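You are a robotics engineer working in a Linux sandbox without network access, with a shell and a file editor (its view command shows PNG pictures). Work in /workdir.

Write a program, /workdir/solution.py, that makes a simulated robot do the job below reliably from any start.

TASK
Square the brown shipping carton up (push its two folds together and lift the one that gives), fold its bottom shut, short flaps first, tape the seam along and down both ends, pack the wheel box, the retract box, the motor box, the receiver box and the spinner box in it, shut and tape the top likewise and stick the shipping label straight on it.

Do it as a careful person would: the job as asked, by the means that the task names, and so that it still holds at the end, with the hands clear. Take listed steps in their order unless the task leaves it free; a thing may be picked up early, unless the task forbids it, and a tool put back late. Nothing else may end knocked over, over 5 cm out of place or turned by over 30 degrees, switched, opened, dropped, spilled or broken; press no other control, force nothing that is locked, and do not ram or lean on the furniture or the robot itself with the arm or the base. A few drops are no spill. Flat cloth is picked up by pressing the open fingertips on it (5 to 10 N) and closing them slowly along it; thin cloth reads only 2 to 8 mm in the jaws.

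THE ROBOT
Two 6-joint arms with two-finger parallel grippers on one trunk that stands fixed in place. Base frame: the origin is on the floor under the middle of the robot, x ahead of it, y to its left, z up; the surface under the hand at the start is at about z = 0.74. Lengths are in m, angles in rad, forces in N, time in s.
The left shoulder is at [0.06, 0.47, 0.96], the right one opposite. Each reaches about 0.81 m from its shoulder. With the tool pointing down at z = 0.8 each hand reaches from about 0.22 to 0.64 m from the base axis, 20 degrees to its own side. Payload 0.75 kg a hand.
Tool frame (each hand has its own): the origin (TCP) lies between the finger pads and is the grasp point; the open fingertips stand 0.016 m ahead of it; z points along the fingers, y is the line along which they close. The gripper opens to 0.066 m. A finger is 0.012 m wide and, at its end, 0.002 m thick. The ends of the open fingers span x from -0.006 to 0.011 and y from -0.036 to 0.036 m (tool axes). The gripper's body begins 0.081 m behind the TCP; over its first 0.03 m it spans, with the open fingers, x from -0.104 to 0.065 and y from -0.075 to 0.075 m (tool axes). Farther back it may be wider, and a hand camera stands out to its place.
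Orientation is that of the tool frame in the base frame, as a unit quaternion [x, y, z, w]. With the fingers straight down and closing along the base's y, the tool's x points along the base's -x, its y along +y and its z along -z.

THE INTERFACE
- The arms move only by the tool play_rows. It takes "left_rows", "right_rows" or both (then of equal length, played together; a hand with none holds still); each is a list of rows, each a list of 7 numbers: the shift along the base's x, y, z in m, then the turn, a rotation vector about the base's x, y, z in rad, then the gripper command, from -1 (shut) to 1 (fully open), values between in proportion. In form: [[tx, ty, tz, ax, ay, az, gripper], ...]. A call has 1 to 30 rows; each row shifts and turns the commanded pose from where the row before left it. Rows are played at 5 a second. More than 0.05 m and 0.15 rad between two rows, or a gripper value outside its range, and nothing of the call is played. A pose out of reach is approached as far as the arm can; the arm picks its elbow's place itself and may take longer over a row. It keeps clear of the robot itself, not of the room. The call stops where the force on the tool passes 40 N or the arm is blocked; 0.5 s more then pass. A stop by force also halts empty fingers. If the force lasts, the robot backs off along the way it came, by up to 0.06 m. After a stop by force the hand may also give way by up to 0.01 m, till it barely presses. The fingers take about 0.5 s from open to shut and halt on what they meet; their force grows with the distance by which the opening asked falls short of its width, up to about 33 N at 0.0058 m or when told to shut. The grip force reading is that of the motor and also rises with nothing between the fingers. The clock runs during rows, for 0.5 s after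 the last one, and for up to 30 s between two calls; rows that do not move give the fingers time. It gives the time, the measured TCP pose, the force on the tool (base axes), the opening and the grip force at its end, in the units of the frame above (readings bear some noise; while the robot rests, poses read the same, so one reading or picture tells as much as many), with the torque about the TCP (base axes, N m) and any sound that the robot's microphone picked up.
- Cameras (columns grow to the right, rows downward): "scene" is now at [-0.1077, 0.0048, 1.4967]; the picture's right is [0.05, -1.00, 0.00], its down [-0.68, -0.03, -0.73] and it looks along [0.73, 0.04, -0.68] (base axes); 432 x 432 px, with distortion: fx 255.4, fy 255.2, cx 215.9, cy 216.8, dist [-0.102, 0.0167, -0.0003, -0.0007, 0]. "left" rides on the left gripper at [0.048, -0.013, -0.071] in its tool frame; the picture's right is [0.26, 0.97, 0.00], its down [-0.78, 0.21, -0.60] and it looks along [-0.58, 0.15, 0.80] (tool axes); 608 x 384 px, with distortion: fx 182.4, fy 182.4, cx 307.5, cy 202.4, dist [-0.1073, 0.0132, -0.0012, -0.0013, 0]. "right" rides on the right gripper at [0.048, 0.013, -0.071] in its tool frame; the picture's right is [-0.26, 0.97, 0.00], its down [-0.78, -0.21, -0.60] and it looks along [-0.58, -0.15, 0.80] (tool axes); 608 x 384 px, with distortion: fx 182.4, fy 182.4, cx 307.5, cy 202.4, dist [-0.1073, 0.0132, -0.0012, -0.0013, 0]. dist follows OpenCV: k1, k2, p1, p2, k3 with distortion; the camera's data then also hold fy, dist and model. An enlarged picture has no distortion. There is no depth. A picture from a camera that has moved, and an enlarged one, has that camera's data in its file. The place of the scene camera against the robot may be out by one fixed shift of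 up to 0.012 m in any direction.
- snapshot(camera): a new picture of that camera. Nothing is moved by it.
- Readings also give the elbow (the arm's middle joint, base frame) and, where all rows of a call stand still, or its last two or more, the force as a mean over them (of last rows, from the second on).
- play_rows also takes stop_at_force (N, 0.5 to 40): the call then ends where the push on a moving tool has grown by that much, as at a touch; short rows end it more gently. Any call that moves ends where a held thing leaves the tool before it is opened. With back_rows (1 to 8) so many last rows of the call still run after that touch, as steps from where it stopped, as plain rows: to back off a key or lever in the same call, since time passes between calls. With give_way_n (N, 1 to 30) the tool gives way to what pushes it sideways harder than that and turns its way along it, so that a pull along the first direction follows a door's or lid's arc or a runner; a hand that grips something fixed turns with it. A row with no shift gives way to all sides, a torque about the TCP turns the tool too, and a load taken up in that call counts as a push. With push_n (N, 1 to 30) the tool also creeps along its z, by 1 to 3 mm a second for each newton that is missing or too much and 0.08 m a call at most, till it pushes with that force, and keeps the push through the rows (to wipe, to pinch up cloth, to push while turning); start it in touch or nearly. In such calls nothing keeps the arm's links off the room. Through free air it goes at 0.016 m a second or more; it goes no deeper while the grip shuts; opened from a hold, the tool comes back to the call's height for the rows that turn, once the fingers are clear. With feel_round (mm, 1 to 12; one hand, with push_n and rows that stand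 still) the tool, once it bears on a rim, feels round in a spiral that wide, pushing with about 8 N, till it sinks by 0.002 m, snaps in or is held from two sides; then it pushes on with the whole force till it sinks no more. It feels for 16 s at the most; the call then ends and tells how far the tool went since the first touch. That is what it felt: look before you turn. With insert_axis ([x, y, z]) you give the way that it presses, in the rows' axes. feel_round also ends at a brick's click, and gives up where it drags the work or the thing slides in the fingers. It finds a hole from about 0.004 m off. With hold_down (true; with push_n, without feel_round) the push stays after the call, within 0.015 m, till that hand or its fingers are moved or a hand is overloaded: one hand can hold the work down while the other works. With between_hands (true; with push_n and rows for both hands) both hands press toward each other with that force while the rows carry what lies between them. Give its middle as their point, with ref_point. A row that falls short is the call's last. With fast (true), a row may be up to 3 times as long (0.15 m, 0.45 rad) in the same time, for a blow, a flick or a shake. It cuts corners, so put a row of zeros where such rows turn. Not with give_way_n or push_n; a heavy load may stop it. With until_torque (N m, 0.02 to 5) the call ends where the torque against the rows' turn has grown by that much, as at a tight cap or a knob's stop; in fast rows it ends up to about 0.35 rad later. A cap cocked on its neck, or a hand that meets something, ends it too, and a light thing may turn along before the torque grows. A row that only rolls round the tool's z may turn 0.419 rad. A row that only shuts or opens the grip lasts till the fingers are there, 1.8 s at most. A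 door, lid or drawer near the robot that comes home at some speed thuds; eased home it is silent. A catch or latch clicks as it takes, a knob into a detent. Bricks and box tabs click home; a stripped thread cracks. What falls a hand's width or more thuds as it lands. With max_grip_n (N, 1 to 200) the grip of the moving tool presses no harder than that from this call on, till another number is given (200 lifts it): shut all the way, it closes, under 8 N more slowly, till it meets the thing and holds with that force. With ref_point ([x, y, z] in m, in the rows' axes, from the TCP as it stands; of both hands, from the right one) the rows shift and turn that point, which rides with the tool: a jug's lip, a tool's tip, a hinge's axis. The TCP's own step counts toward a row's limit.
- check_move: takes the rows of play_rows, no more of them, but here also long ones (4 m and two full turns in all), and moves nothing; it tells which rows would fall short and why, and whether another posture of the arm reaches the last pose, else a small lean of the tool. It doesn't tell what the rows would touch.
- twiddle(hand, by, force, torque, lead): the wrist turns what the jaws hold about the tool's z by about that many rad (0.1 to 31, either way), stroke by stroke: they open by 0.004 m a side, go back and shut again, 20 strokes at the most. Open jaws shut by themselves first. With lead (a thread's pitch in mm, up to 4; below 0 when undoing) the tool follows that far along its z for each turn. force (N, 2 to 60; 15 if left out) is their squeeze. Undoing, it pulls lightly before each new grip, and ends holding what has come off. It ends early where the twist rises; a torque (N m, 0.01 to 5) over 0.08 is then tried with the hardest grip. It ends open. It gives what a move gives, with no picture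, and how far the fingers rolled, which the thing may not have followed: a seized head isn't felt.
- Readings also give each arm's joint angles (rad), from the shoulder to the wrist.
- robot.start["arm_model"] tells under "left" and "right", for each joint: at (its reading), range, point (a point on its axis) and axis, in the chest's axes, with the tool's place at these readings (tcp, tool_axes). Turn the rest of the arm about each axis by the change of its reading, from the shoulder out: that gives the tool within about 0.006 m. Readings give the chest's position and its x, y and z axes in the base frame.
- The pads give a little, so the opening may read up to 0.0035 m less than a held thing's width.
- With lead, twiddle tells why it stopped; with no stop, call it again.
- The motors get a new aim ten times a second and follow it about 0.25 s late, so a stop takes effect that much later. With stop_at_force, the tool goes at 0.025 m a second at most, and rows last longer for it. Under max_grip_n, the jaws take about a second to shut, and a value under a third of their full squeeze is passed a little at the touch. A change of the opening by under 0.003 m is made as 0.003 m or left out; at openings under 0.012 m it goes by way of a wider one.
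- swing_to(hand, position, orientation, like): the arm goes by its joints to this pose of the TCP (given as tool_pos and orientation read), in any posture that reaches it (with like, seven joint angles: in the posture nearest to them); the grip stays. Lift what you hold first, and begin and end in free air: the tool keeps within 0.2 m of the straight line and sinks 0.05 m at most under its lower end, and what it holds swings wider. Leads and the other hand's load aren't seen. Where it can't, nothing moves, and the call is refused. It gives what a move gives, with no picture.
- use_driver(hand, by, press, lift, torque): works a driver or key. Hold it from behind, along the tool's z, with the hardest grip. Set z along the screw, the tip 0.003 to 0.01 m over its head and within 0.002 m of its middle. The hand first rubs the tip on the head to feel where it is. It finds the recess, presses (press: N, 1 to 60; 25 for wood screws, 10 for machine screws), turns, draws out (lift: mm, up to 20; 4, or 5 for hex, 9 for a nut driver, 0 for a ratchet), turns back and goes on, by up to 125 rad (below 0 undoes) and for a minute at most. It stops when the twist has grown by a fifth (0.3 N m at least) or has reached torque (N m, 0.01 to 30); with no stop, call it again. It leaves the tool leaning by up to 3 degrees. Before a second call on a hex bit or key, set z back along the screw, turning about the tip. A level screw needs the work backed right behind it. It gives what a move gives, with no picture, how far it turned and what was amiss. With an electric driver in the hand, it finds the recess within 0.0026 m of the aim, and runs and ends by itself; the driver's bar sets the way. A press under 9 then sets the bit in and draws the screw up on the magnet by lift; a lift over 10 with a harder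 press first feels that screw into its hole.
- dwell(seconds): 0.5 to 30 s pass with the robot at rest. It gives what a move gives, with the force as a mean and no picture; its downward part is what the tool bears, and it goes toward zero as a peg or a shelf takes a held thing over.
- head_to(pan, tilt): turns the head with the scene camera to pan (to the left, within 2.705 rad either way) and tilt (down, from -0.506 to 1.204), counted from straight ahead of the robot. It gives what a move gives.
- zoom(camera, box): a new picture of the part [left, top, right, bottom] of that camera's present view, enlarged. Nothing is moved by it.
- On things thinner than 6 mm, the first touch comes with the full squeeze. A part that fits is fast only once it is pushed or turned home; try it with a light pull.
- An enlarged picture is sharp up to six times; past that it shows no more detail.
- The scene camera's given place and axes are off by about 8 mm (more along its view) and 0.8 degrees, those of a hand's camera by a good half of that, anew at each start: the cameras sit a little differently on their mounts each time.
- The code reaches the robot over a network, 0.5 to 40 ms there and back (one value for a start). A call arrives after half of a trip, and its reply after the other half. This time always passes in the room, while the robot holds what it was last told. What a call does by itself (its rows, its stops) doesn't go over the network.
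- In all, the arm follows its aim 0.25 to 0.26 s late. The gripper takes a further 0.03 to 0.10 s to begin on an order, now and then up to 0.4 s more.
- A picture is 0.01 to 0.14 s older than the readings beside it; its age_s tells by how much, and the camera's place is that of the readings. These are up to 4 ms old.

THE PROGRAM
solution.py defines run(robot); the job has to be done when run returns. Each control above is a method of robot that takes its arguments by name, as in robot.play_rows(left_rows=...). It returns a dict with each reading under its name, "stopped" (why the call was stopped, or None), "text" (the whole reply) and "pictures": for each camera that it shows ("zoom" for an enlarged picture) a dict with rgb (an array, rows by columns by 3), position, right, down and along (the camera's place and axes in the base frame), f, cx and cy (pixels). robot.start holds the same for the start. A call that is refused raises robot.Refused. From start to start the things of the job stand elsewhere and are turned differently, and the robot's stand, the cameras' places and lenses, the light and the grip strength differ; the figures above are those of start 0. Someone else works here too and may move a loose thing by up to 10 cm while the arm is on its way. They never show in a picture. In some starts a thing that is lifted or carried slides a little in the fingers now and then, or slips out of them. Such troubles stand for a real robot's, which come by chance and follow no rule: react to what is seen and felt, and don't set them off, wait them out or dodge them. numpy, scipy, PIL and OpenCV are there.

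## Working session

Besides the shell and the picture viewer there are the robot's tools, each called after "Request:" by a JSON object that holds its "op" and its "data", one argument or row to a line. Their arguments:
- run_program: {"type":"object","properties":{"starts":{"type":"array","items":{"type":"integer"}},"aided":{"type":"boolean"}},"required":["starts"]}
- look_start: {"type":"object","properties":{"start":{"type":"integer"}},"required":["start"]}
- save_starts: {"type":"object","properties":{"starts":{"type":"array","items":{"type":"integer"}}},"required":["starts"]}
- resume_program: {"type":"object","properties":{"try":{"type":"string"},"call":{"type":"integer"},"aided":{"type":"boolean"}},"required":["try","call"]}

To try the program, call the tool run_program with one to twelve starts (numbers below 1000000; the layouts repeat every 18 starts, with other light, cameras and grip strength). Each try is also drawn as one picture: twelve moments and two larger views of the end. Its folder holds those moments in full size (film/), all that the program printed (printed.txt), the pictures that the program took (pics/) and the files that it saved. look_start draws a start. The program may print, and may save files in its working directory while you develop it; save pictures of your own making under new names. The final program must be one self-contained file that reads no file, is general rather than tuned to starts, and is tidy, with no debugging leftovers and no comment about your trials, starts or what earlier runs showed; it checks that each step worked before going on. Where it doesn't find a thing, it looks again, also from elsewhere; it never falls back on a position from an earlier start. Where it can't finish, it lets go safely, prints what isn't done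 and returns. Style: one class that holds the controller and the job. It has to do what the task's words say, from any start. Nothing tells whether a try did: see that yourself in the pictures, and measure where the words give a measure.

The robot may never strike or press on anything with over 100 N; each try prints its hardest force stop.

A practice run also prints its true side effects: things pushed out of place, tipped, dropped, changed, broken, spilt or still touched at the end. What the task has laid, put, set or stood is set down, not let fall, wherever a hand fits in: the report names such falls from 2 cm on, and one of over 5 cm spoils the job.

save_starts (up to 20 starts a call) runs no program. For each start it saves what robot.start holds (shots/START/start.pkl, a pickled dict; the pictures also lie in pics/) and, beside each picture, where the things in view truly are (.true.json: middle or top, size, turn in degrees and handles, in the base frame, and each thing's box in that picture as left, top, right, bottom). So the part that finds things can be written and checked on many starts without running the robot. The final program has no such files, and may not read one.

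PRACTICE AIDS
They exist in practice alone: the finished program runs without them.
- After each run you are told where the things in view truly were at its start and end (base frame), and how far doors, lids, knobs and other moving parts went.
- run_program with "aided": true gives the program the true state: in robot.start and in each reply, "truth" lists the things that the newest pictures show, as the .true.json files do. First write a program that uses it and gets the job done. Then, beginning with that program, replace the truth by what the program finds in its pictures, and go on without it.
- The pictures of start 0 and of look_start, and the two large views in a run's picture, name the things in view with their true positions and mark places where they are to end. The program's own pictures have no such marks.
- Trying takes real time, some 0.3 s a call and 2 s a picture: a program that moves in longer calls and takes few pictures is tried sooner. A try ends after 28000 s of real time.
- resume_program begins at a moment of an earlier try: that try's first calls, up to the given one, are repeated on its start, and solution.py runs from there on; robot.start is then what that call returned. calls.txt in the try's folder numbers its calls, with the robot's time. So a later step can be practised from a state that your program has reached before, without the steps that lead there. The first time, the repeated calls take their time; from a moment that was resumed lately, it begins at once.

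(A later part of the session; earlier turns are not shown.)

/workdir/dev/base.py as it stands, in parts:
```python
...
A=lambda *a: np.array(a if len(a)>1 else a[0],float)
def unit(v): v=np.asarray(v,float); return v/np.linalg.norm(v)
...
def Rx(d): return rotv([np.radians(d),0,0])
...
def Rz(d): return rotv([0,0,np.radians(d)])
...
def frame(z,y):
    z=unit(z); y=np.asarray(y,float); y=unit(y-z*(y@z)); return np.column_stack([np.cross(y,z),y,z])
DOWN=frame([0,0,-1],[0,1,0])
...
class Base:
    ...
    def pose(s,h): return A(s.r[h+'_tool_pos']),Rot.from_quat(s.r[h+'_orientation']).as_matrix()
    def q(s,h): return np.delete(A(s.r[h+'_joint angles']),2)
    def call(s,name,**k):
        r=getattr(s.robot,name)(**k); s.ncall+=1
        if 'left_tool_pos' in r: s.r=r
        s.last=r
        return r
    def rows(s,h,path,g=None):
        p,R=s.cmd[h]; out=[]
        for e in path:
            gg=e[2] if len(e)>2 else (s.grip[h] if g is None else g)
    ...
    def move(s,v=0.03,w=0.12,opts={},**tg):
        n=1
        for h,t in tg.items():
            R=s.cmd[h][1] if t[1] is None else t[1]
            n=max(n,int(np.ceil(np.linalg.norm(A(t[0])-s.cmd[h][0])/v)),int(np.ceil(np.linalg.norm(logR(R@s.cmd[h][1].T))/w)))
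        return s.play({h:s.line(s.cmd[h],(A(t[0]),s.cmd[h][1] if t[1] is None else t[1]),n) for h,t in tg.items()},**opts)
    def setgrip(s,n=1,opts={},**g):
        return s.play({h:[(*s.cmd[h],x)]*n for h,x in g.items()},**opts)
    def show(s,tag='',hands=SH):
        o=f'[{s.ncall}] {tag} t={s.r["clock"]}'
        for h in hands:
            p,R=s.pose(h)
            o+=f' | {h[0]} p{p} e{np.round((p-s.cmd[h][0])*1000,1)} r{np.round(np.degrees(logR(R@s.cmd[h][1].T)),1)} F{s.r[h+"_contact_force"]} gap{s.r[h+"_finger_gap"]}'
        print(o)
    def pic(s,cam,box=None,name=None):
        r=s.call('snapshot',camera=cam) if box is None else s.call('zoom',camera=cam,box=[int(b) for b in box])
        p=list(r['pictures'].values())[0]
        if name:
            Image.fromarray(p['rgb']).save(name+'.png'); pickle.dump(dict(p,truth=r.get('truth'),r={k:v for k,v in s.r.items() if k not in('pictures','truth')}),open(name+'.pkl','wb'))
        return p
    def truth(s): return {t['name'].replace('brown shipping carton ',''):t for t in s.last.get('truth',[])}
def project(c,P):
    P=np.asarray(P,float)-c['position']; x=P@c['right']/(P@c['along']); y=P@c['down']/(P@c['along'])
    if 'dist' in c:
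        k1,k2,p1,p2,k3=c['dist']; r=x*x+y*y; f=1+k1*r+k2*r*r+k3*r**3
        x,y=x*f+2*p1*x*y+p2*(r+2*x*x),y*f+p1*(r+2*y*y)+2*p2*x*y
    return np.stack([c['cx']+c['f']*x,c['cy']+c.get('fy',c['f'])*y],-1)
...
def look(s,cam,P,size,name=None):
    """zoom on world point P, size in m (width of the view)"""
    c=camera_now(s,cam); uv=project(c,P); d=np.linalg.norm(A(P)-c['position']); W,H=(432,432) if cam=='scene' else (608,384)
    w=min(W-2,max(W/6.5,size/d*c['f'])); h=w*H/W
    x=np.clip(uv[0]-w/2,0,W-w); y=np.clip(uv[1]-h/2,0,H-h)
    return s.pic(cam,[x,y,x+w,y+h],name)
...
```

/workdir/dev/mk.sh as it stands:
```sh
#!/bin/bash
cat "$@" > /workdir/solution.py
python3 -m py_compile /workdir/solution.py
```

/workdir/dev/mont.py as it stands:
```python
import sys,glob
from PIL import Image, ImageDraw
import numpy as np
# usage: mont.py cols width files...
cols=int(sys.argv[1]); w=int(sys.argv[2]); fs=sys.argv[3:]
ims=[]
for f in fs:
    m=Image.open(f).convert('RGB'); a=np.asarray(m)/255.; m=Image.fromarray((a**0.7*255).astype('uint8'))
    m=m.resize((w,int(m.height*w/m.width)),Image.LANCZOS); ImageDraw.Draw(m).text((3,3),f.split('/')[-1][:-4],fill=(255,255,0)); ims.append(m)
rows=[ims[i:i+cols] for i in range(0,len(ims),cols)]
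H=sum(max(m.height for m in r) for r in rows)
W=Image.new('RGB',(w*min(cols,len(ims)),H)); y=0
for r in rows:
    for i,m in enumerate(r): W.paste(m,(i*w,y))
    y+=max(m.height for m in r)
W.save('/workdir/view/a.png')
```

View /workdir/view/a.png

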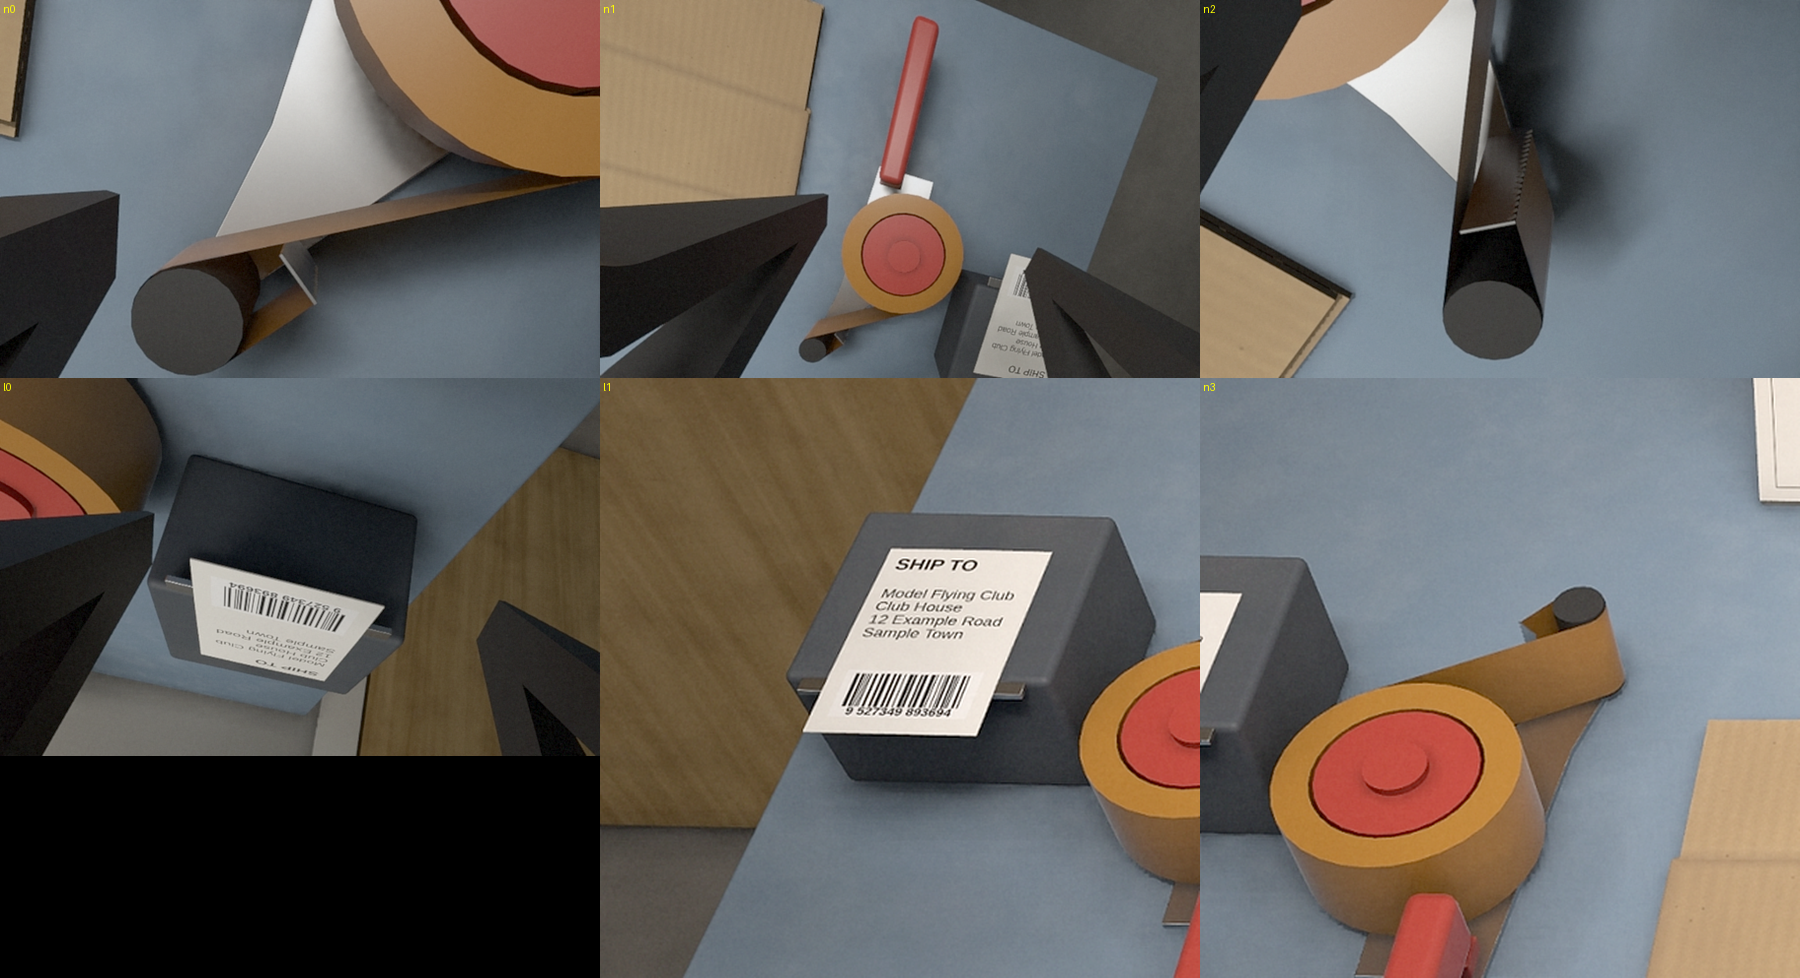

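```bash
cd /workdir/dev; cat > rect.py <<'EOF'
from base import *
def rect(c,z,x0,x1,y0,y1,res=0.0005,grid=0.02):
    xs=np.arange(x1,x0,-res); ys=np.arange(y1,y0,-res)
    X,Y=np.meshgrid(xs,ys,indexing='ij'); uv=project(c,np.stack([X,Y,X*0+z],-1)).astype('f4')
    im=cv2.remap(c['rgb'],uv[...,0],uv[...,1],cv2.INTER_CUBIC); im=((im/255.)**0.7*255).astype('uint8')
    for x in np.arange(np.ceil(x0/grid)*grid,x1,grid):
        v=int(round((x1-x)/res)); im[min(v,len(xs)-1),::3]=(255,255,0); cv2.putText(im,f'{x:.2f}',(0,v),0,0.35,(255,255,0))
    for y in np.arange(np.ceil(y0/grid)*grid,y1,grid):
        u=int(round((y1-y)/res)); im[::3,min(u,len(ys)-1)]=(255,255,0); cv2.putText(im,f'{y:.2f}',(u,10),0,0.35,(255,255,0))
    return im
if __name__=='__main__':
    L=lambda n: pickle.load(open(f'/workdir/runs/004_start5/{n}.pkl','rb'))
    ims=[rect(L('n1'),0.795,0.28,0.63,0.25,0.41,0.0004),rect(L('n4'),0.795,0.28,0.63,0.25,0.41,0.0004),rect(L('n4'),0.742,0.28,0.63,0.25,0.41,0.0004),rect(L('n0'),0.795,0.28,0.63,0.25,0.41,0.0004)]
    Image.fromarray(np.hstack(ims)).save('/workdir/view/a.png')
EOF
python3 rect.py
```

```text
(no output)
```

View /workdir/view/a.png

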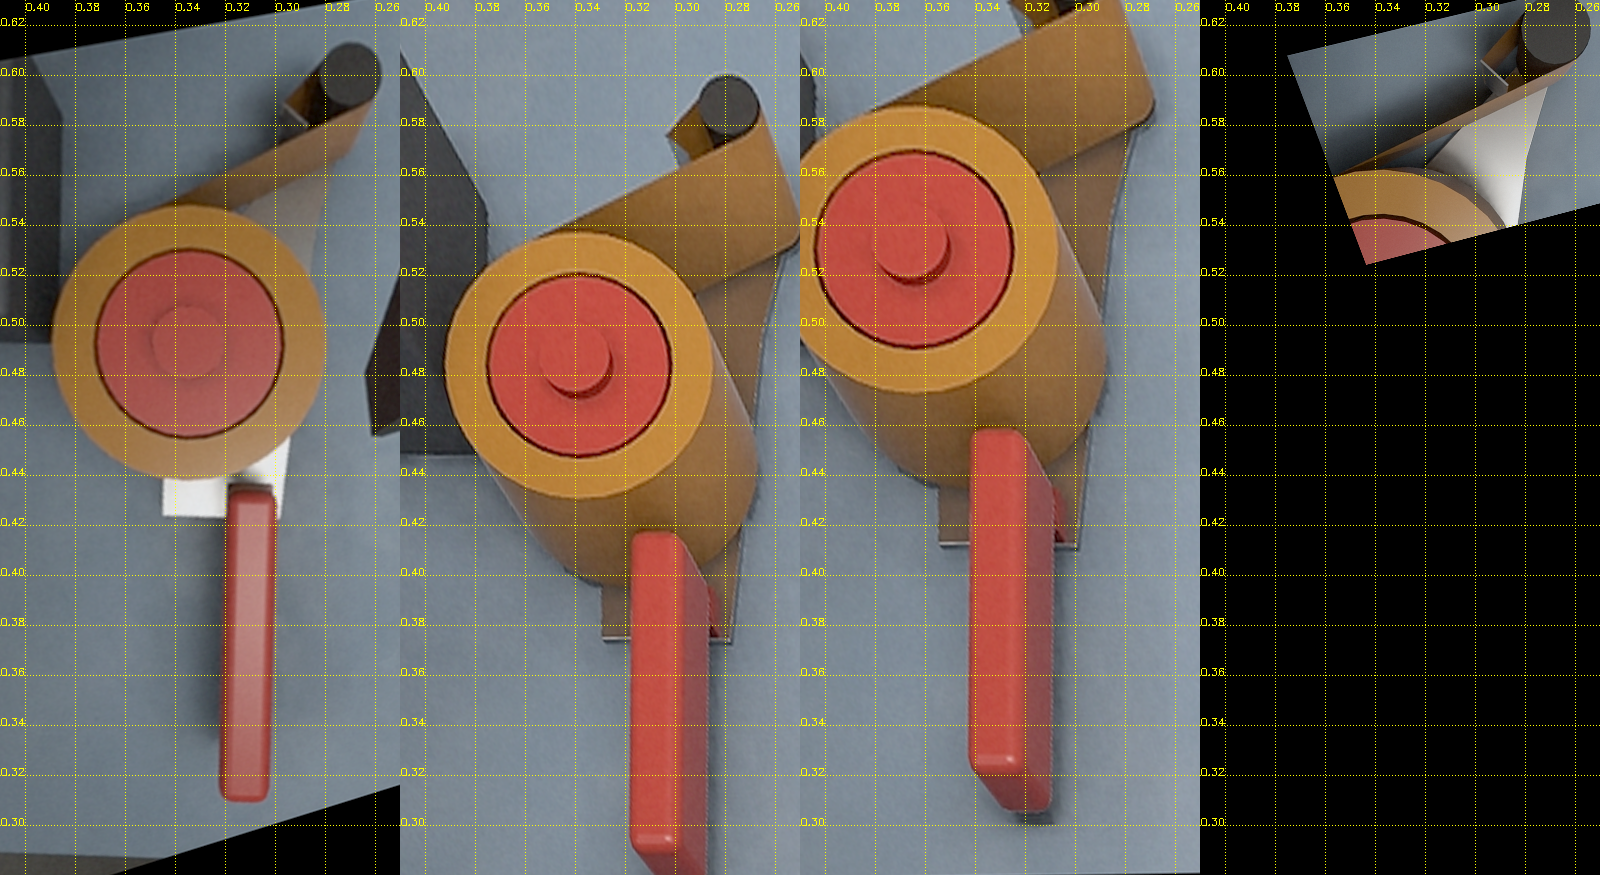

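```bash
cd /workdir/dev; cat >> base.py <<'EOF'
def carton(s,tag='',snap=True,name=None):
    if snap: s.pic('scene',name=name)
    T=s.truth(); o=tag+':'
    for k,t in T.items():
        if 'now' in t: o+=' '+''.join(w[0] if w!='back' else 'k' for w in k.split())+f"={t['now']:.0f}"
    for k in ('brown shipping carton','inside'):
        if k in T: o+=f' {k[-6:]}'+str({a:b for a,b in T[k].items() if a in('centre','top','yaw','tilt')})
    print(o); return T
def framex(z,x):
    z=unit(z); x=np.asarray(x,float); x=unit(x-z*(x@z)); return np.column_stack([x,np.cross(z,x),z])
def tip(p,R,off=(0,0,0.016)): return (A(p)-R@A(off),R)
EOF
cat > e3.py <<'EOF'
def run(robot):
    s=Base(robot)
    s.move(left=(A(0.33,0.25,0.95),None),right=(A(0.30,-0.0,1.1),frame([0,1,0],[1,0,1])@Rz(180))); s.show('pose')
    look(s,'scene',s.pose('right')[0]+A(0,-0.08,0),0.32,'h0')
    s.move(right=(A(0.30,-0.0,1.1),frame([0,1,0],[-1,0,1])@Rz(180))); s.show('pose')
    look(s,'scene',s.pose('right')[0]+A(0,-0.08,0),0.32,'h1')
    s.move(right=(A(0.35,-0.2,1.0),DOWN))
    x=0.435
    RL=Rx(-22)@framex([0,0,-1],[0,1,0]); RR=Rx(22)@framex([0,0,-1],[0,-1,0])
    s.setgrip(left=0.2,right=0.2)
    s.move(left=tip((x,0.245,0.85),RL),right=tip((x,-0.205,0.85),RR)); s.show('above')
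    s.move(left=tip((x,0.245,0.765),RL),right=tip((x,-0.205,0.765),RR)); s.show('above')
    look(s,'scene',A(x,0.02,0.8),0.6,'a0'); s.pic('left',name='a0l')
    for h,R,y in(('left',RL,0.245),('right',RR,-0.205)):
        for z in (0.755,0.748,0.744,0.740,0.736,0.732,0.74,0.743):
            s.move(**{h:tip((x,y,z),R)}); s.show(f'z{z}',[h])
    for d in (0.008,0.012,0.016,0.020,0.024):
        s.move(left=tip((x,0.245-d,0.743),RL),right=tip((x,-0.205+d,0.743),RR)); s.show(f'd{d}'); carton(s,snap=False)
    look(s,'scene',A(x,0.02,0.8),0.6,'a1')
    for a in (10,20,35,50,65,80):
        r=np.radians(a)
        s.move(v=0.01,right=tip((x,-0.015-0.166*np.cos(r),0.743+0.166*np.sin(r)),RR)); s.show(f'a{a}'); carton(s,name=f'b{a}')
    look(s,'scene',A(x,0.02,0.8),0.6,'a2')
    for a in (65,50,35):
        r=np.radians(a)
        s.move(v=0.01,right=tip((x,-0.015-0.18*np.cos(r),0.743+0.18*np.sin(r)),RR)); carton(s,f'back{a}',snap=False)
    s.call('dwell',seconds=3); carton(s,'end')
EOF
./mk.sh base.py e3.py
```

```text
(no output)
```

Request:
{"op": "run_program", "data": {
  "starts": [5],
  "aided": true
}}

```text
start 5: the program ran to its end; ended at 42 s after 51 calls; force stops 0; side effects: none; picture: runs/005_start5/film.png
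truly, at the start (base frame, m): wheel box middle [0.549, -0.226, 0.755], turned 5.0 degrees; brown shipping carton inside top [0.39, 0.105, 0.828], turned -90.0 degrees; retract box middle [0.455, -0.412, 0.756], turned -5.0 degrees; motor box middle [0.296, -0.28, 0.76], turned 18.0 degrees; receiver box middle [0.636, -0.187, 0.752], turned 76.0 degrees; spinner box middle [0.356, -0.363, 0.761], turned -173.0 degrees; shipping label middle [0.52, 0.465, 0.815], turned -90.0 degrees; brown shipping carton left wall middle [0.435, 0.14, 0.749], turned to 2.0 degrees (shut 90.0, open 0.0); brown shipping carton left bottom flap middle [0.345, 0.14, 0.749], turned to 0.0 degrees (shut 90.0, open 0.0); brown shipping carton front bottom flap middle [0.341, 0.105, 0.742], turned to 0.0 degrees (shut 90.0, open 0.0); brown shipping carton left top flap middle [0.525, 0.14, 0.749], turned to 0.0 degrees (shut 90.0, open 0.0); red tape gun middle [0.454, 0.33, 0.769], turned 0.0 degrees; brown shipping carton back bottom flap middle [0.341, -0.065, 0.752], turned to 0.0 degrees (shut 90.0, open 0.0); brown shipping carton back wall middle [0.435, -0.065, 0.752], turned to 178.0 degrees (shut 90.0, open 0.0); brown shipping carton back top flap middle [0.529, -0.065, 0.752], turned to 0.0 degrees (shut 90.0, open 0.0); label feeder middle [0.546, 0.465, 0.777], turned -90.0 degrees
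truly, at the end (base frame, m): brown shipping carton middle [0.435, 0.105, 0.742], turned -90.0 degrees; wheel box middle [0.549, -0.226, 0.755], turned 5.0 degrees; brown shipping carton inside top [0.39, 0.105, 0.828], turned -90.0 degrees; retract box middle [0.455, -0.412, 0.756], turned -5.0 degrees; motor box middle [0.296, -0.28, 0.76], turned 18.0 degrees; receiver box middle [0.636, -0.187, 0.752], turned 76.0 degrees; spinner box middle [0.356, -0.363, 0.761], turned -173.0 degrees; shipping label middle [0.52, 0.465, 0.815], turned -90.0 degrees; brown shipping carton left bottom flap middle [0.345, 0.14, 0.749], turned to 0.0 degrees (shut 90.0, open 0.0); brown shipping carton left wall middle [0.435, 0.14, 0.749], turned to 2.0 degrees (shut 90.0, open 0.0); brown shipping carton front bottom flap middle [0.341, 0.105, 0.742], turned to 0.0 degrees (shut 90.0, open 0.0); red tape gun middle [0.454, 0.33, 0.769], turned 0.0 degrees; brown shipping carton left top flap middle [0.525, 0.14, 0.749], turned to 0.0 degrees (shut 90.0, open 0.0); brown shipping carton front top flap middle [0.529, 0.105, 0.742], turned to 0.0 degrees (shut 90.0, open 0.0); brown shipping carton back bottom flap middle [0.341, -0.065, 0.752], turned to 0.0 degrees (shut 90.0, open 0.0); brown shipping carton back wall middle [0.435, -0.065, 0.752], turned to 178.0 degrees (shut 90.0, open 0.0)
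truly, parts that move: brown shipping carton left wall turns from 90 (shut) to 0 (open) degrees: 2 at the start, 2 to 2 on the way, 2 at the end; brown shipping carton left bottom flap turns from 90 (shut) to 0 (open) degrees: 0 at the start, 0 to 0 on the way, 0 at the end; brown shipping carton front bottom flap turns from 90 (shut) to 0 (open) degrees: 0 at the start, 0 to 0 on the way, 0 at the end; brown shipping carton left top flap turns from 90 (shut) to 0 (open) degrees: 0 at the start, 0 to 0 on the way, 0 at the end; brown shipping carton back bottom flap turns from 90 (shut) to 0 (open) degrees: 0 at the start, 0 to 0 on the way, 0 at the end; brown shipping carton back wall turns from 90 (shut) to 0 (open) degrees: 178 at the start, 178 to 178 on the way, 178 at the end; brown shipping carton back top flap turns from 90 (shut) to 0 (open) degrees: 0 at the start, 0 to 0 on the way, 0 at the end; brown shipping carton front top flap turns from 90 (shut) to 0 (open) degrees: 0 at the start, 0 to 0 on the way, 0 at the end
36] a20 t=27.6 | l p[0.3575 0.1921 0.8983] e[-77.5 -34.9 140.5] r[16.7 16.  82.2] F[-4.4, 4.7, -0.7] gap0.04 | r p[ 0.3466 -0.131   1.061 ] e[-88.4  46.  246.4] r[ 32.3 -44.9  39.4] F[0.3, 0.4, -4.3] gap0.04
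: lbf=0 lw=2 fbf=0 ltf=0 ftf=0 kbf=0 kw=178 carton{'centre': [0.435, 0.105, 0.742], 'yaw': -90.0, 'tilt': 0} inside{'top': [0.39, 0.105, 0.828], 'yaw': -90.0}
[38] a35 t=29.2 | l p[0.3576 0.192  0.8984] e[-77.4 -35.  140.6] r[16.7 16.  82.2] F[-4.1, 4.3, 0.8] gap0.04 | r p[ 0.3464 -0.1101  1.0994] e[-88.6  46.9 246.4] r[ 32.4 -44.9  39.6] F[-0.1, 1.3, -3.5] gap0.04
: lbf=0 lw=2 fbf=0 ltf=0 ftf=0 kbf=0 kw=178 carton{'centre': [0.435, 0.105, 0.742], 'yaw': -90.0, 'tilt': 0} inside{'top': [0.39, 0.105, 0.828], 'yaw': -90.0}
[40] a50 t=30.9 | l p[0.3577 0.1919 0.8984] e[-77.3 -35.1 140.6] r[16.7 16.  82.2] F[-3.9, 3.3, -1.3] gap0.04 | r p[ 0.3439 -0.0818  1.1383] e[-91.1  45.9 253.3] r[ 32.6 -45.7  40. ] F[-3.9, -3.5, -2.1] gap0.04
: lbf=0 lw=2 fbf=0 ltf=0 ftf=0 kbf=0 kw=178 carton{'centre': [0.435, 0.105, 0.742], 'yaw': -90.0, 'tilt': 0} inside{'top': [0.39, 0.105, 0.828], 'yaw': -90.0}
[42] a65 t=32.5 | l p[0.3575 0.1917 0.8986] e[-77.5 -35.3 140.8] r[16.7 16.  82.2] F[-2.8, 3.5, 0.4] gap0.04 | r p[ 0.3444 -0.0455  1.1609] e[-90.6  45.6 252.6] r[ 32.5 -45.6  40. ] F[-4.1, -4.4, -2.5] gap0.04
: lbf=0 lw=2 fbf=0 ltf=0 ftf=0 kbf=0 kw=178 carton{'centre': [0.435, 0.105, 0.742], 'yaw': -90.0, 'tilt': 0} inside{'top': [0.39, 0.105, 0.828], 'yaw': -90.0}
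[44] a80 t=34.1 | l p[0.3576 0.1916 0.8986] e[-77.4 -35.4 140.8] r[16.7 16.  82.2] F[-3.5, 2.8, 0.5] gap0.04 | r p[ 0.3454 -0.0028  1.1734] e[-89.6  47.  252.1] r[ 32.5 -45.6  40.1] F[-4.3, -5.9, -3.4] gap0.04
: lbf=0 lw=2 fbf=0 ltf=0 ftf=0 kbf=0 kw=178 carton{'centre': [0.435, 0.105, 0.742], 'yaw': -90.0, 'tilt': 0} inside{'top': [0.39, 0.105, 0.828], 'yaw': -90.0}
back65: lbf=0 lw=2 fbf=0 ltf=0 ftf=0 kbf=0 kw=178 carton{'centre': [0.435, 0.105, 0.742], 'yaw': -90.0, 'tilt': 0} inside{'top': [0.39, 0.105, 0.828], 'yaw': -90.0}
back50: lbf=0 lw=2 fbf=0 ltf=0 ftf=0 kbf=0 kw=178 carton{'centre': [0.435, 0.105, 0.742], 'yaw': -90.0, 'tilt': 0} inside{'top': [0.39, 0.105, 0.828], 'yaw': -90.0}
back35: lbf=0 lw=2 fbf=0 ltf=0 ftf=0 kbf=0 kw=178 carton{'centre': [0.435, 0.105, 0.742], 'yaw': -90.0, 'tilt': 0} inside{'top': [0.39, 0.105, 0.828], 'yaw': -90.0}
end: lbf=0 lw=2 fbf=0 ltf=0 ftf=0 kbf=0 kw=178 carton{'centre': [0.435, 0.105, 0.742], 'yaw': -90.0, 'tilt': 0} inside{'top': [0.39, 0.105, 0.828], 'yaw': -90.0}
```

```bash
cd /workdir/runs/005_start5; head -c 1500 printed.txt; python3 ../../dev/mont.py 3 500 h0.png h1.png a0.png
```

```text
[1] pose t=3.7 | l p[0.3511 0.2125 0.9505] e[ 21.1 -37.5   0.5] r[0.2 0.3 0.1] F[5.9, -5.9, 0.2] gap0.0661 | r p[ 0.3218 -0.0797  1.0599] e[ 21.8 -79.7 -40.1] r[-16.8  37.7 -37.5] F[2.5, 1.6, 1.5] gap0.0661
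[4] pose t=4.8 | l p[0.3511 0.2126 0.9505] e[ 21.1 -37.4   0.5] r[0.2 0.3 0.1] F[5.6, -5.5, -0.4] gap0.0661 | r p[ 0.3234 -0.0803  1.0571] e[ 23.4 -80.3 -42.9] r[ 19.4 119.7 -46.1] F[4.1, 2.0, -0.2] gap0.0661
[8] above t=9.2 | l p[0.3579 0.2134 0.9465] e[-77.1 -37.6  81.7] r[17.3 16.1 82.4] F[4.2, -2.8, 1.3] gap0.04 | r p[ 0.3414 -0.1646  1.0177] e[-93.6  46.4 152.9] r[ 34.4 -45.5  37.4] F[-4.8, -1.6, 0.7] gap0.04
[9] above t=9.9 | l p[0.3576 0.2134 0.9242] e[-77.4 -37.6 144.4] r[16.4 15.9 82.4] F[-0.1, -1.0, 2.5] gap0.04 | r p[ 0.3417 -0.1641  1.0164] e[-93.3  46.9 236.6] r[ 34.3 -45.3  37.7] F[-4.0, -1.1, 0.9] gap0.04
[12] z0.755 t=10.8 | l p[0.3581 0.2135 0.9135] e[-76.9 -37.5 143.7] r[16.3 15.9 82.4] F[0.7, -0.8, 2.7] gap0.04
[13] z0.748 t=11.5 | l p[0.3572 0.2139 0.9069] e[-77.8 -37.1 144.1] r[16.4 15.9 82.4] F[-0.5, 0.0, 3.3] gap0.04
[14] z0.744 t=12.2 | l p[0.3577 0.2136 0.9031] e[-77.3 -37.4 144.3] r[16.4 15.9 82.4] F[-0.2, -0.9, 2.8] gap0.04
[15] z0.74 t=13.0 | l p[0.3581 0.2135 0.899 ] e[-76.9 -37.5 144.2] r[16.4 15.8 82.3] F[-0.1, -0.3, 2.6] gap0.04
[16] z0.736 t=13.7 | l p[0.3581 0.2132 0.8956] e[-76.9 -37.8 144.8] r[16.4 15.8 82.3] F[1.4, -0.9, 2.9] gap0.04
[17] z0.732 t=14.4 | l p[0.3591 0.2127 0.8916] e[-75.9 -38.3 144.8] r[16.4 15.8 82.3] F[0.5, -0.7, 2.8] 
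```

View /workdir/view/a.png

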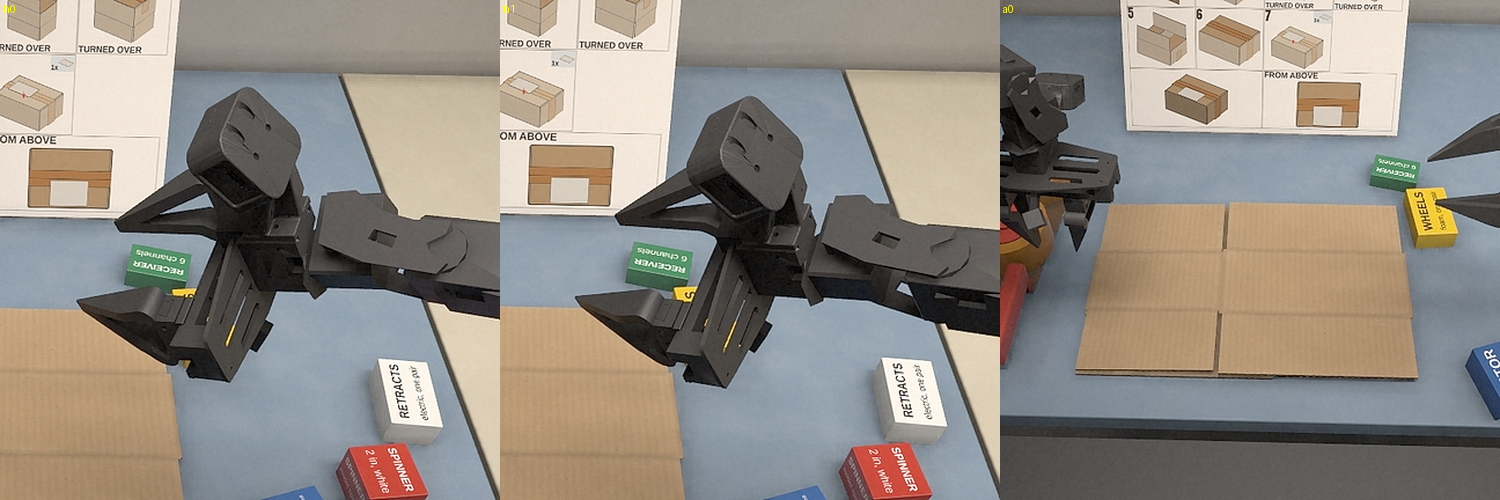

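```bash
cd /workdir/dev; python3 - <<'EOF'
import re
t=open('base.py').read()
t=t.replace("""        s.last=r
""","""        s.last=r
        ex=[l for l in r['text'].split('\\n') if not l.startswith(('clock','left_','right_','chest','head pan','left joints allow','right joints allow')) and 'times; it has' not in l and l.strip()]
        if ex: print(f'  <{s.ncall} {name}>',' / '.join(ex)[:400])
""")
open('base.py','w').write(t)
EOF
cat > e3.py <<'EOF'
def run(robot):
    s=Base(robot)
    s.move(left=(A(0.33,0.25,0.95),None),right=(A(0.30,-0.0,1.1),frame([0,1,0],[1,0,1])@Rz(180))); s.show('pose'); print(s.q('right'), s.r.keys())
    x=0.435
    RL=Rx(-22)@framex([0,0,-1],[0,1,0]); RR=Rx(22)@framex([0,0,-1],[0,-1,0])
    for h,R,y in(('left',RL,0.245),('right',RR,-0.205)):
        p,R=tip((x,y,0.85),R)
        r=s.call('swing_to',hand=h,position=list(p),orientation=list(Rot.from_matrix(R).as_quat())); s.cmd[h]=(p,R); s.show('swing')
    s.setgrip(left=0.2,right=0.2)
    s.move(left=tip((x,0.245,0.765),RL),right=tip((x,-0.205,0.765),RR)); s.show('above')
    look(s,'scene',A(x,0.02,0.8),0.6,'a0'); s.pic('left',name='a0l')
    for h,R,y in(('left',RL,0.245),('right',RR,-0.205)):
        for z in (0.755,0.748,0.744,0.740,0.736,0.732,0.74,0.743):
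            s.move(**{h:tip((x,y,z),R)}); s.show(f'z{z}',[h])
    for d in (0.008,0.012,0.016,0.020,0.024):
        s.move(left=tip((x,0.245-d,0.743),RL),right=tip((x,-0.205+d,0.743),RR)); s.show(f'd{d}'); carton(s,snap=False)
    look(s,'scene',A(x,0.02,0.8),0.6,'a1')
    for a in (10,20,35,50,65,80):
        r=np.radians(a)
        s.move(v=0.01,right=tip((x,-0.015-0.166*np.cos(r),0.743+0.166*np.sin(r)),RR)); s.show(f'a{a}'); carton(s,snap=False)
    look(s,'scene',A(x,0.02,0.8),0.6,'a2')
    for a in (65,50,35):
        r=np.radians(a)
        s.move(v=0.01,right=tip((x,-0.015-0.18*np.cos(r),0.743+0.18*np.sin(r)),RR)); carton(s,f'back{a}',snap=False)
    s.call('dwell',seconds=3); carton(s,'end')
    print(' '*3000)
EOF
./mk.sh base.py e3.py
```

```text
(no output)
```

Request:
{"op": "run_program", "data": {
  "starts": [5],
  "aided": true
}}

```text
start 5: the program ran to its end; ended at 41 s after 42 calls; force stops 0; side effects: none; picture: runs/006_start5/film.png
truly, at the start (base frame, m): wheel box middle [0.549, -0.226, 0.755], turned 5.0 degrees; brown shipping carton inside top [0.39, 0.105, 0.828], turned -90.0 degrees; retract box middle [0.455, -0.412, 0.756], turned -5.0 degrees; motor box middle [0.296, -0.28, 0.76], turned 18.0 degrees; receiver box middle [0.636, -0.187, 0.752], turned 76.0 degrees; spinner box middle [0.356, -0.363, 0.761], turned -173.0 degrees; shipping label middle [0.52, 0.465, 0.815], turned -90.0 degrees; brown shipping carton left wall middle [0.435, 0.14, 0.749], turned to 2.0 degrees (shut 90.0, open 0.0); brown shipping carton left bottom flap middle [0.345, 0.14, 0.749], turned to 0.0 degrees (shut 90.0, open 0.0); brown shipping carton front bottom flap middle [0.341, 0.105, 0.742], turned to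 0.0 degrees (shut 90.0, open 0.0); brown shipping carton left top flap middle [0.525, 0.14, 0.749], turned to 0.0 degrees (shut 90.0, open 0.0); red tape gun middle [0.454, 0.33, 0.769], turned 0.0 degrees; brown shipping carton back bottom flap middle [0.341, -0.065, 0.752], turned to 0.0 degrees (shut 90.0, open 0.0); brown shipping carton back wall middle [0.435, -0.065, 0.752], turned to 178.0 degrees (shut 90.0, open 0.0); brown shipping carton back top flap middle [0.529, -0.065, 0.752], turned to 0.0 degrees (shut 90.0, open 0.0); label feeder middle [0.546, 0.465, 0.777], turned -90.0 degrees
truly, at the end (base frame, m): brown shipping carton middle [0.434, 0.11, 0.742], turned -90.0 degrees; wheel box middle [0.549, -0.226, 0.755], turned 5.0 degrees; brown shipping carton inside top [0.39, 0.11, 0.828], turned -90.0 degrees; retract box middle [0.455, -0.412, 0.756], turned -5.0 degrees; motor box middle [0.296, -0.28, 0.76], turned 18.0 degrees; receiver box middle [0.636, -0.187, 0.752], turned 76.0 degrees; spinner box middle [0.356, -0.363, 0.761], turned -173.0 degrees; shipping label middle [0.52, 0.465, 0.815], turned -90.0 degrees; brown shipping carton left wall middle [0.434, 0.145, 0.749], turned to 2.0 degrees (shut 90.0, open 0.0); red tape gun middle [0.454, 0.335, 0.769], turned -1.0 degrees; brown shipping carton right wall middle [0.435, -0.095, 0.745], turned to 2.0 degrees (shut 90.0, open 0.0); brown shipping carton left top flap middle [0.524, 0.145, 0.749], turned to 0.0 degrees (shut 90.0, open 0.0); brown shipping carton left bottom flap middle [0.344, 0.145, 0.749], turned to 0.0 degrees (shut 90.0, open 0.0); brown shipping carton back wall middle [0.435, -0.06, 0.752], turned to 178.0 degrees (shut 90.0, open 0.0); brown shipping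 carton right bottom flap middle [0.345, -0.096, 0.745], turned to -0.0 degrees (shut 90.0, open 0.0); brown shipping carton right top flap middle [0.525, -0.095, 0.745], turned to -0.0 degrees (shut 90.0, open 0.0)
truly, parts that move: brown shipping carton left wall turns from 90 (shut) to 0 (open) degrees: 2 at the start, 2 to 2 on the way, 2 at the end; brown shipping carton left bottom flap turns from 90 (shut) to 0 (open) degrees: 0 at the start, 0 to 0 on the way, 0 at the end; brown shipping carton front bottom flap turns from 90 (shut) to 0 (open) degrees: 0 at the start, 0 to 0 on the way, 0 at the end; brown shipping carton left top flap turns from 90 (shut) to 0 (open) degrees: 0 at the start, 0 to 0 on the way, 0 at the end; brown shipping carton back bottom flap turns from 90 (shut) to 0 (open) degrees: 0 at the start, 0 to 0 on the way, 0 at the end; brown shipping carton back wall turns from 90 (shut) to 0 (open) degrees: 178 at the start, 178 to 178 on the way, 178 at the end; brown shipping carton back top flap turns from 90 (shut) to 0 (open) degrees: 0 at the start, 0 to 0 on the way, 0 at the end; brown shipping carton right bottom flap turns from 90 (shut) to 0 (open) degrees: -0 at the start, -0 to -0 on the way, -0 at the end
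```

```bash
cd /workdir/runs/006_start5; cat printed.txt | cut -c1-260 | grep -v '^ *$'; python3 ../../dev/mont.py 3 500 a0.png a1.png a2.png
```

```text
  <1 play_rows> right hand out of reach, approached as far as the arm can: row 14 (row 14: the arm can't take that pose from this posture; short by 0.004 m and 0.035 rad)
[1] pose t=3.7 | l p[0.3511 0.2125 0.9505] e[ 21.1 -37.5   0.5] r[0.2 0.3 0.1] F[5.9, -5.9, 0.2] gap0.0661 | r p[ 0.3218 -0.0797  1.0599] e[ 21.8 -79.7 -40.1] r[-16.8  37.7 -37.5] F[2.5, 1.6, 1.5] gap0.0661
[ 0.953 -0.147  2.115  0.726  0.093 -0.988] dict_keys(['stopped', 'text', 'clock', 'left_tool_pos', 'left_orientation', 'left_contact_force', 'left_wrist_torque', 'left_finger_gap', 'left_grip_force', 'left_joint angles', 'left_elbow', 'right_tool_pos', 'right
[2] swing t=6.0 | l p[0.4328 0.2513 0.8624] e[-2.2  0.3 -2.4] r[0.4 0.6 0.1] F[0.8, -0.4, 3.0] gap0.0661 | r p[ 0.3221 -0.0799  1.0598] e[ 22.1 -79.9 -40.2] r[-16.4  38.3 -37.3] F[1.4, 0.8, 0.9] gap0.0661
[3] swing t=7.6 | l p[0.4332 0.2514 0.8618] e[-1.8  0.4 -3. ] r[ 0.2  0.6 -0. ] F[0.2, 0.5, 3.0] gap0.0661 | r p[ 0.4307 -0.2121  0.86  ] e[-4.3 -1.1 -4.8] r[-0.2  0.6  0.2] F[-6.4, -3.4, 1.0] gap0.0661
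[5] above t=9.6 | l p[0.4329 0.2509 0.7792] e[-2.1 -0.1 -0.6] r[ 0.2  0.5 -0.2] F[1.3, 0.0, 2.9] gap0.04 | r p[ 0.433  -0.2131  0.7793] e[-2.  -2.1 -0.5] r[-0.4  0.3 -0. ] F[1.0, -0.3, 2.2] gap0.04
  <6 snapshot> taken
  <8 snapshot> taken
[9] z0.755 t=10.6 | l p[0.4321 0.2513 0.7685] e[-2.9  0.3 -1.3] r[ 0.2  0.5 -0.2] F[2.1, 0.2, 3.1] gap0.04
[10] z0.748 t=11.3 | l p[0.433  0.2503 0.766 ] e[-2.  -0.7  3.2] r[-0.2  0.1 -0.4] F[-4.2, 1.0, 10.5] gap0.0392
[11] z0.744 t=12.0 | l p[0.4341 0.2489 0.7645] e[-0.9 -2.1  5.7] r[-0.3 -0.6 -1.1] F[-5.8, 1.4, 15.6] gap0.0392
[12] z0.74 t=12.7 | l p[0.4354 0.2474 0.7632] e[ 0.4 -3.6  8.4] r[-0.5 -1.1 -1.3] F[-7.4, 1.2, 18.8] gap0.0392
[13] z0.736 t=13.4 | l p[0.4348 0.2459 0.7581] e[-0.2 -5.1  7.3] r[-0.7 -0.9 -1.3] F[-4.2, 0.7, 16.7] gap0.0394
[14] z0.732 t=14.1 | l p[0.4353 0.2459 0.758 ] e[ 0.3 -5.1 11.2] r[-0.9 -0.9 -1. ] F[-7.8, 3.2, 24.6] gap0.0387
[15] z0.74 t=14.8 | l p[0.4347 0.2459 0.7583] e[-0.3 -5.1  3.5] r[-0.7 -0.7 -0.9] F[-3.7, -0.9, 12.8] gap0.0398
[16] z0.743 t=15.6 | l p[0.4344 0.2459 0.7584] e[-0.6 -5.1  0.6] r[-0.6 -0.6 -1.1] F[0.0, -3.4, 8.5] gap0.0401
[17] z0.755 t=16.3 | r p[ 0.432  -0.2134  0.7681] e[-3.  -2.4 -1.7] r[-0.4  0.4 -0. ] F[-0.1, 0.1, 2.8] gap0.04
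[18] z0.748 t=17.0 | r p[ 0.4318 -0.2136  0.7602] e[-3.2 -2.6 -2.6] r[-0.4  0.4 -0. ] F[-1.2, -0.5, 2.5] gap0.04
[19] z0.744 t=17.7 | r p[ 0.4309 -0.2141  0.7559] e[-4.1 -3.1 -2.9] r[-0.5  0.8  0.1] F[-2.8, -1.9, 2.9] gap0.04
[20] z0.74 t=18.4 | r p[ 0.4315 -0.2141  0.7551] e[-3.5 -3.1  0.3] r[-0.4  0.7 -0. ] F[-7.1, -5.2, 10.6] gap0.0391
[21] z0.736 t=19.1 | r p[ 0.4321 -0.2145  0.7551] e[-2.9 -3.5  4.3] r[-0.1  0.6 -0.2] F[-10.7, -8.9, 20.7] gap0.038
[22] z0.732 t=19.9 | r p[ 0.4328 -0.2143  0.7547] e[-2.2 -3.3  7.9] r[ 0.1  0.6 -0.4] F[-13.6, -10.9, 28.3] gap0.0369
[23] z0.74 t=20.6 | r p[ 0.4323 -0.2142  0.7549] e[-2.7 -3.2  0.1] r[ 0.   0.8 -0.5] F[-9.8, -7.8, 17.3] gap0.038
[24] z0.743 t=21.3 | r p[ 0.4317 -0.2142  0.755 ] e[-3.3 -3.2 -2.8] r[-0.2  0.8 -0.4] F[-8.7, -4.5, 12.1] gap0.0385
[25] d0.008 t=22.0 | l p[0.4345 0.2457 0.7585] e[-0.5  2.7  0.7] r[-0.2 -0.  -0.2] F[-6.7, 2.4, 8.1] gap0.0398 | r p[ 0.4336 -0.2127  0.7552] e[-1.4 -9.7 -2.6] r[-0.6  1.  -1.1] F[-7.7, -5.6, 5.5] gap0.0389
: lw=2 lbf=0 ltf=0 rbf=-0 kw=178 fbf=0 ftf=0 carton{'centre': [0.435, 0.105, 0.742], 'yaw': -90.0, 'tilt': 0} inside{'top': [0.39, 0.105, 0.828], 'yaw': -90.0}
[26] d0.012 t=22.7 | l p[0.4349 0.2453 0.7585] e[-0.1  6.3  0.7] r[-0.2  0.3  0.6] F[-7.7, 5.2, 10.8] gap0.0394 | r p[ 0.4361 -0.2112  0.7552] e[  1.1 -12.2  -2.6] r[-0.5  0.8 -1.6] F[-9.6, -10.2, 11.8] gap0.0389
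: lw=2 lbf=0 ltf=0 rbf=-0 kw=178 fbf=0 ftf=0 carton{'centre': [0.435, 0.105, 0.742], 'yaw': -90.0, 'tilt': 0} inside{'top': [0.39, 0.105, 0.828], 'yaw': -90.0}
[27] d0.016 t=23.4 | l p[0.4355 0.245  0.7587] e[ 0.5 10.   0.9] r[-0.2  0.6  1.2] F[-10.8, 9.0, 16.6] gap0.0385 | r p[ 0.4377 -0.2085  0.7552] e[  2.7 -13.5  -2.6] r[-0.5  0.7 -1.8] F[-4.5, -8.8, 8.7] gap0.0398
: lw=2 lbf=0 ltf=0 kw=178 rbf=-0 ktf=0 fbf=0 carton{'centre': [0.435, 0.105, 0.742], 'yaw': -90.0, 'tilt': 0} inside{'top': [0.39, 0.105, 0.828], 'yaw': -90.0}
[28] d0.02 t=24.1 | l p[0.4359 0.2446 0.7587] e[ 0.9 13.6  0.9] r[-0.   0.8  1.7] F[-13.9, 10.9, 18.7] gap0.0382 | r p[ 0.439  -0.2046  0.755 ] e[  4.  -13.6  -2.8] r[-0.5  0.5 -1.8] F[-4.8, -5.6, 4.2] gap0.04
: lw=2 ltf=0 lbf=0 kw=178 rbf=-0 ktf=0 ftf=0 carton{'centre': [0.435, 0.105, 0.742], 'yaw': -90.0, 'tilt': 0} inside{'top': [0.39, 0.105, 0.828], 'yaw': -90.0}
[29] d0.024 t=24.9 | l p[0.4363 0.2442 0.759 ] e[ 1.3 17.2  1.2] r[0.1 1.3 2.2] F[-16.2, 13.9, 21.1] gap0.0374 | r p[ 0.4393 -0.2011  0.755 ] e[  4.3 -14.1  -2.8] r[-0.5  0.5 -1.8] F[-5.4, -8.6, 8.9] gap0.04
: lw=2 kw=178 ltf=0 lbf=0 rbf=-0 ktf=0 ftf=0 carton{'centre': [0.435, 0.105, 0.742], 'yaw': -90.0, 'tilt': 0} inside{'top': [0.39, 0.105, 0.828], 'yaw': -90.0}
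[31] a10 t=26.1 | l p[0.4364 0.2441 0.759 ] e[ 1.4 17.1  1.2] r[0.1 1.3 2.2] F[-14.8, 14.7, 22.7] gap0.0373 | r p[ 0.4268 -0.1893  0.7685] e[ -8.2  -4.8 -18.2] r[-1.2  1.7 -0.1] F[0.1, -0.2, -5.0] gap0.04
: lw=2 rbf=-0 kw=178 ltf=0 lbf=0 kbf=0 ftf=0 carton{'centre': [0.434, 0.11, 0.742], 'yaw': -90.0, 'tilt': 0} inside{'top': [0.39, 0.11, 0.828], 'yaw': -90.0}
[32] a20 t=27.2 | l p[0.4364 0.2441 0.759 ] e[ 1.4 17.1  1.2] r[0.1 1.3 2.4] F[-14.0, 14.3, 22.9] gap0.0373 | r p[ 0.428  -0.1825  0.7972] e[ -7.   -5.5 -17.4] r[-1.2  1.8 -0.2] F[0.0, -0.5, -6.0] gap0.04
: lw=2 kw=178 ltf=0 rbf=-0 lbf=0 kbf=0 ftf=0 carton{'centre': [0.434, 0.11, 0.742], 'yaw': -90.0, 'tilt': 0} inside{'top': [0.39, 0.11, 0.828], 'yaw': -90.0}
[33] a35 t=28.7 | l p[0.4364 0.244  0.759 ] e[ 1.4 17.   1.2] r[0.1 1.3 2.4] F[-14.6, 14.3, 21.5] gap0.0374 | r p[ 0.4291 -0.1615  0.834 ] e[ -5.9  -4.5 -19. ] r[-1.3  1.8 -0.1] F[0.6, 0.3, -4.8] gap0.04
: lw=2 ltf=0 kw=178 lbf=0 rbf=-0 kbf=0 ftf=0 carton{'centre': [0.434, 0.11, 0.742], 'yaw': -90.0, 'tilt': 0} inside{'top': [0.39, 0.11, 0.828], 'yaw': -90.0}
[34] a50 t=30.2 | l p[0.4365 0.2439 0.759 ] e[ 1.5 16.9  1.2] r[0.1 1.3 2.4] F[-13.4, 14.7, 21.7] gap0.0374 | r p[ 0.4307 -0.1316  0.865 ] e[ -4.3  -3.9 -20. ] r[-1.4  1.7 -0.1] F[1.5, 0.7, -5.2] gap0.04
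: lw=2 ltf=0 lbf=0 kw=178 rbf=-0 ftf=0 kbf=0 carton{'centre': [0.434, 0.11, 0.742], 'yaw': -90.0, 'tilt': 0} inside{'top': [0.39, 0.11, 0.828], 'yaw': -90.0}
[35] a65 t=31.7 | l p[0.4365 0.2439 0.7591] e[ 1.5 16.9  1.3] r[0.1 1.3 2.4] F[-14.6, 13.4, 22.0] gap0.0374 | r p[ 0.432  -0.0941  0.9011] e[-3.  -3.  -7.2] r[-0.7  0.6 -0.1] F[-6.1, -4.5, -0.1] gap0.04
: lw=2 ltf=0 lbf=0 kw=178 ftf=0 fbf=0 kbf=0 carton{'centre': [0.434, 0.11, 0.742], 'yaw': -90.0, 'tilt': 0} inside{'top': [0.39, 0.11, 0.828], 'yaw': -90.0}
[36] a80 t=33.2 | l p[0.4365 0.2438 0.7591] e[ 1.5 16.8  1.3] r[0.1 1.3 2.4] F[-13.4, 13.7, 20.8] gap0.0374 | r p[ 0.4331 -0.0523  0.9123] e[-1.9 -2.5 -9. ] r[-0.7  0.6 -0.1] F[-7.0, -6.8, -0.7] gap0.04
: lw=2 ltf=0 lbf=0 ftf=0 kw=178 fbf=0 kbf=0 carton{'centre': [0.434, 0.11, 0.742], 'yaw': -90.0, 'tilt': 0} inside{'top': [0.39, 0.11, 0.828], 'yaw': -90.0}
back65: lw=2 ltf=0 lbf=0 kw=178 ftf=0 fbf=0 kbf=0 carton{'centre': [0.434, 0.11, 0.742], 'yaw': -90.0, 'tilt': 0} inside{'top': [0.39, 0.11, 0.828], 'yaw': -90.0}
back50: lw=2 ltf=0 lbf=0 kw=178 ftf=0 fbf=0 kbf=0 carton{'centre': [0.434, 0.11, 0.742], 'yaw': -90.0, 'tilt': 0} inside{'top': [0.39, 0.11, 0.828], 'yaw': -90.0}
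back35: lw=2 ltf=0 lbf=0 kw=178 ftf=0 fbf=0 kbf=0 carton{'centre': [0.434, 0.11, 0.742], 'yaw': -90.0, 'tilt': 0} inside{'top': [0.39, 0.11, 0.828], 'yaw': -90.0}
  <42 snapshot> taken
end: lw=2 ltf=0 lbf=0 kw=178 ftf=0 fbf=0 kbf=0 carton{'centre': [0.434, 0.11, 0.742], 'yaw': -90.0, 'tilt': 0} inside{'top': [0.39, 0.11, 0.828], 'yaw': -90.0}
```

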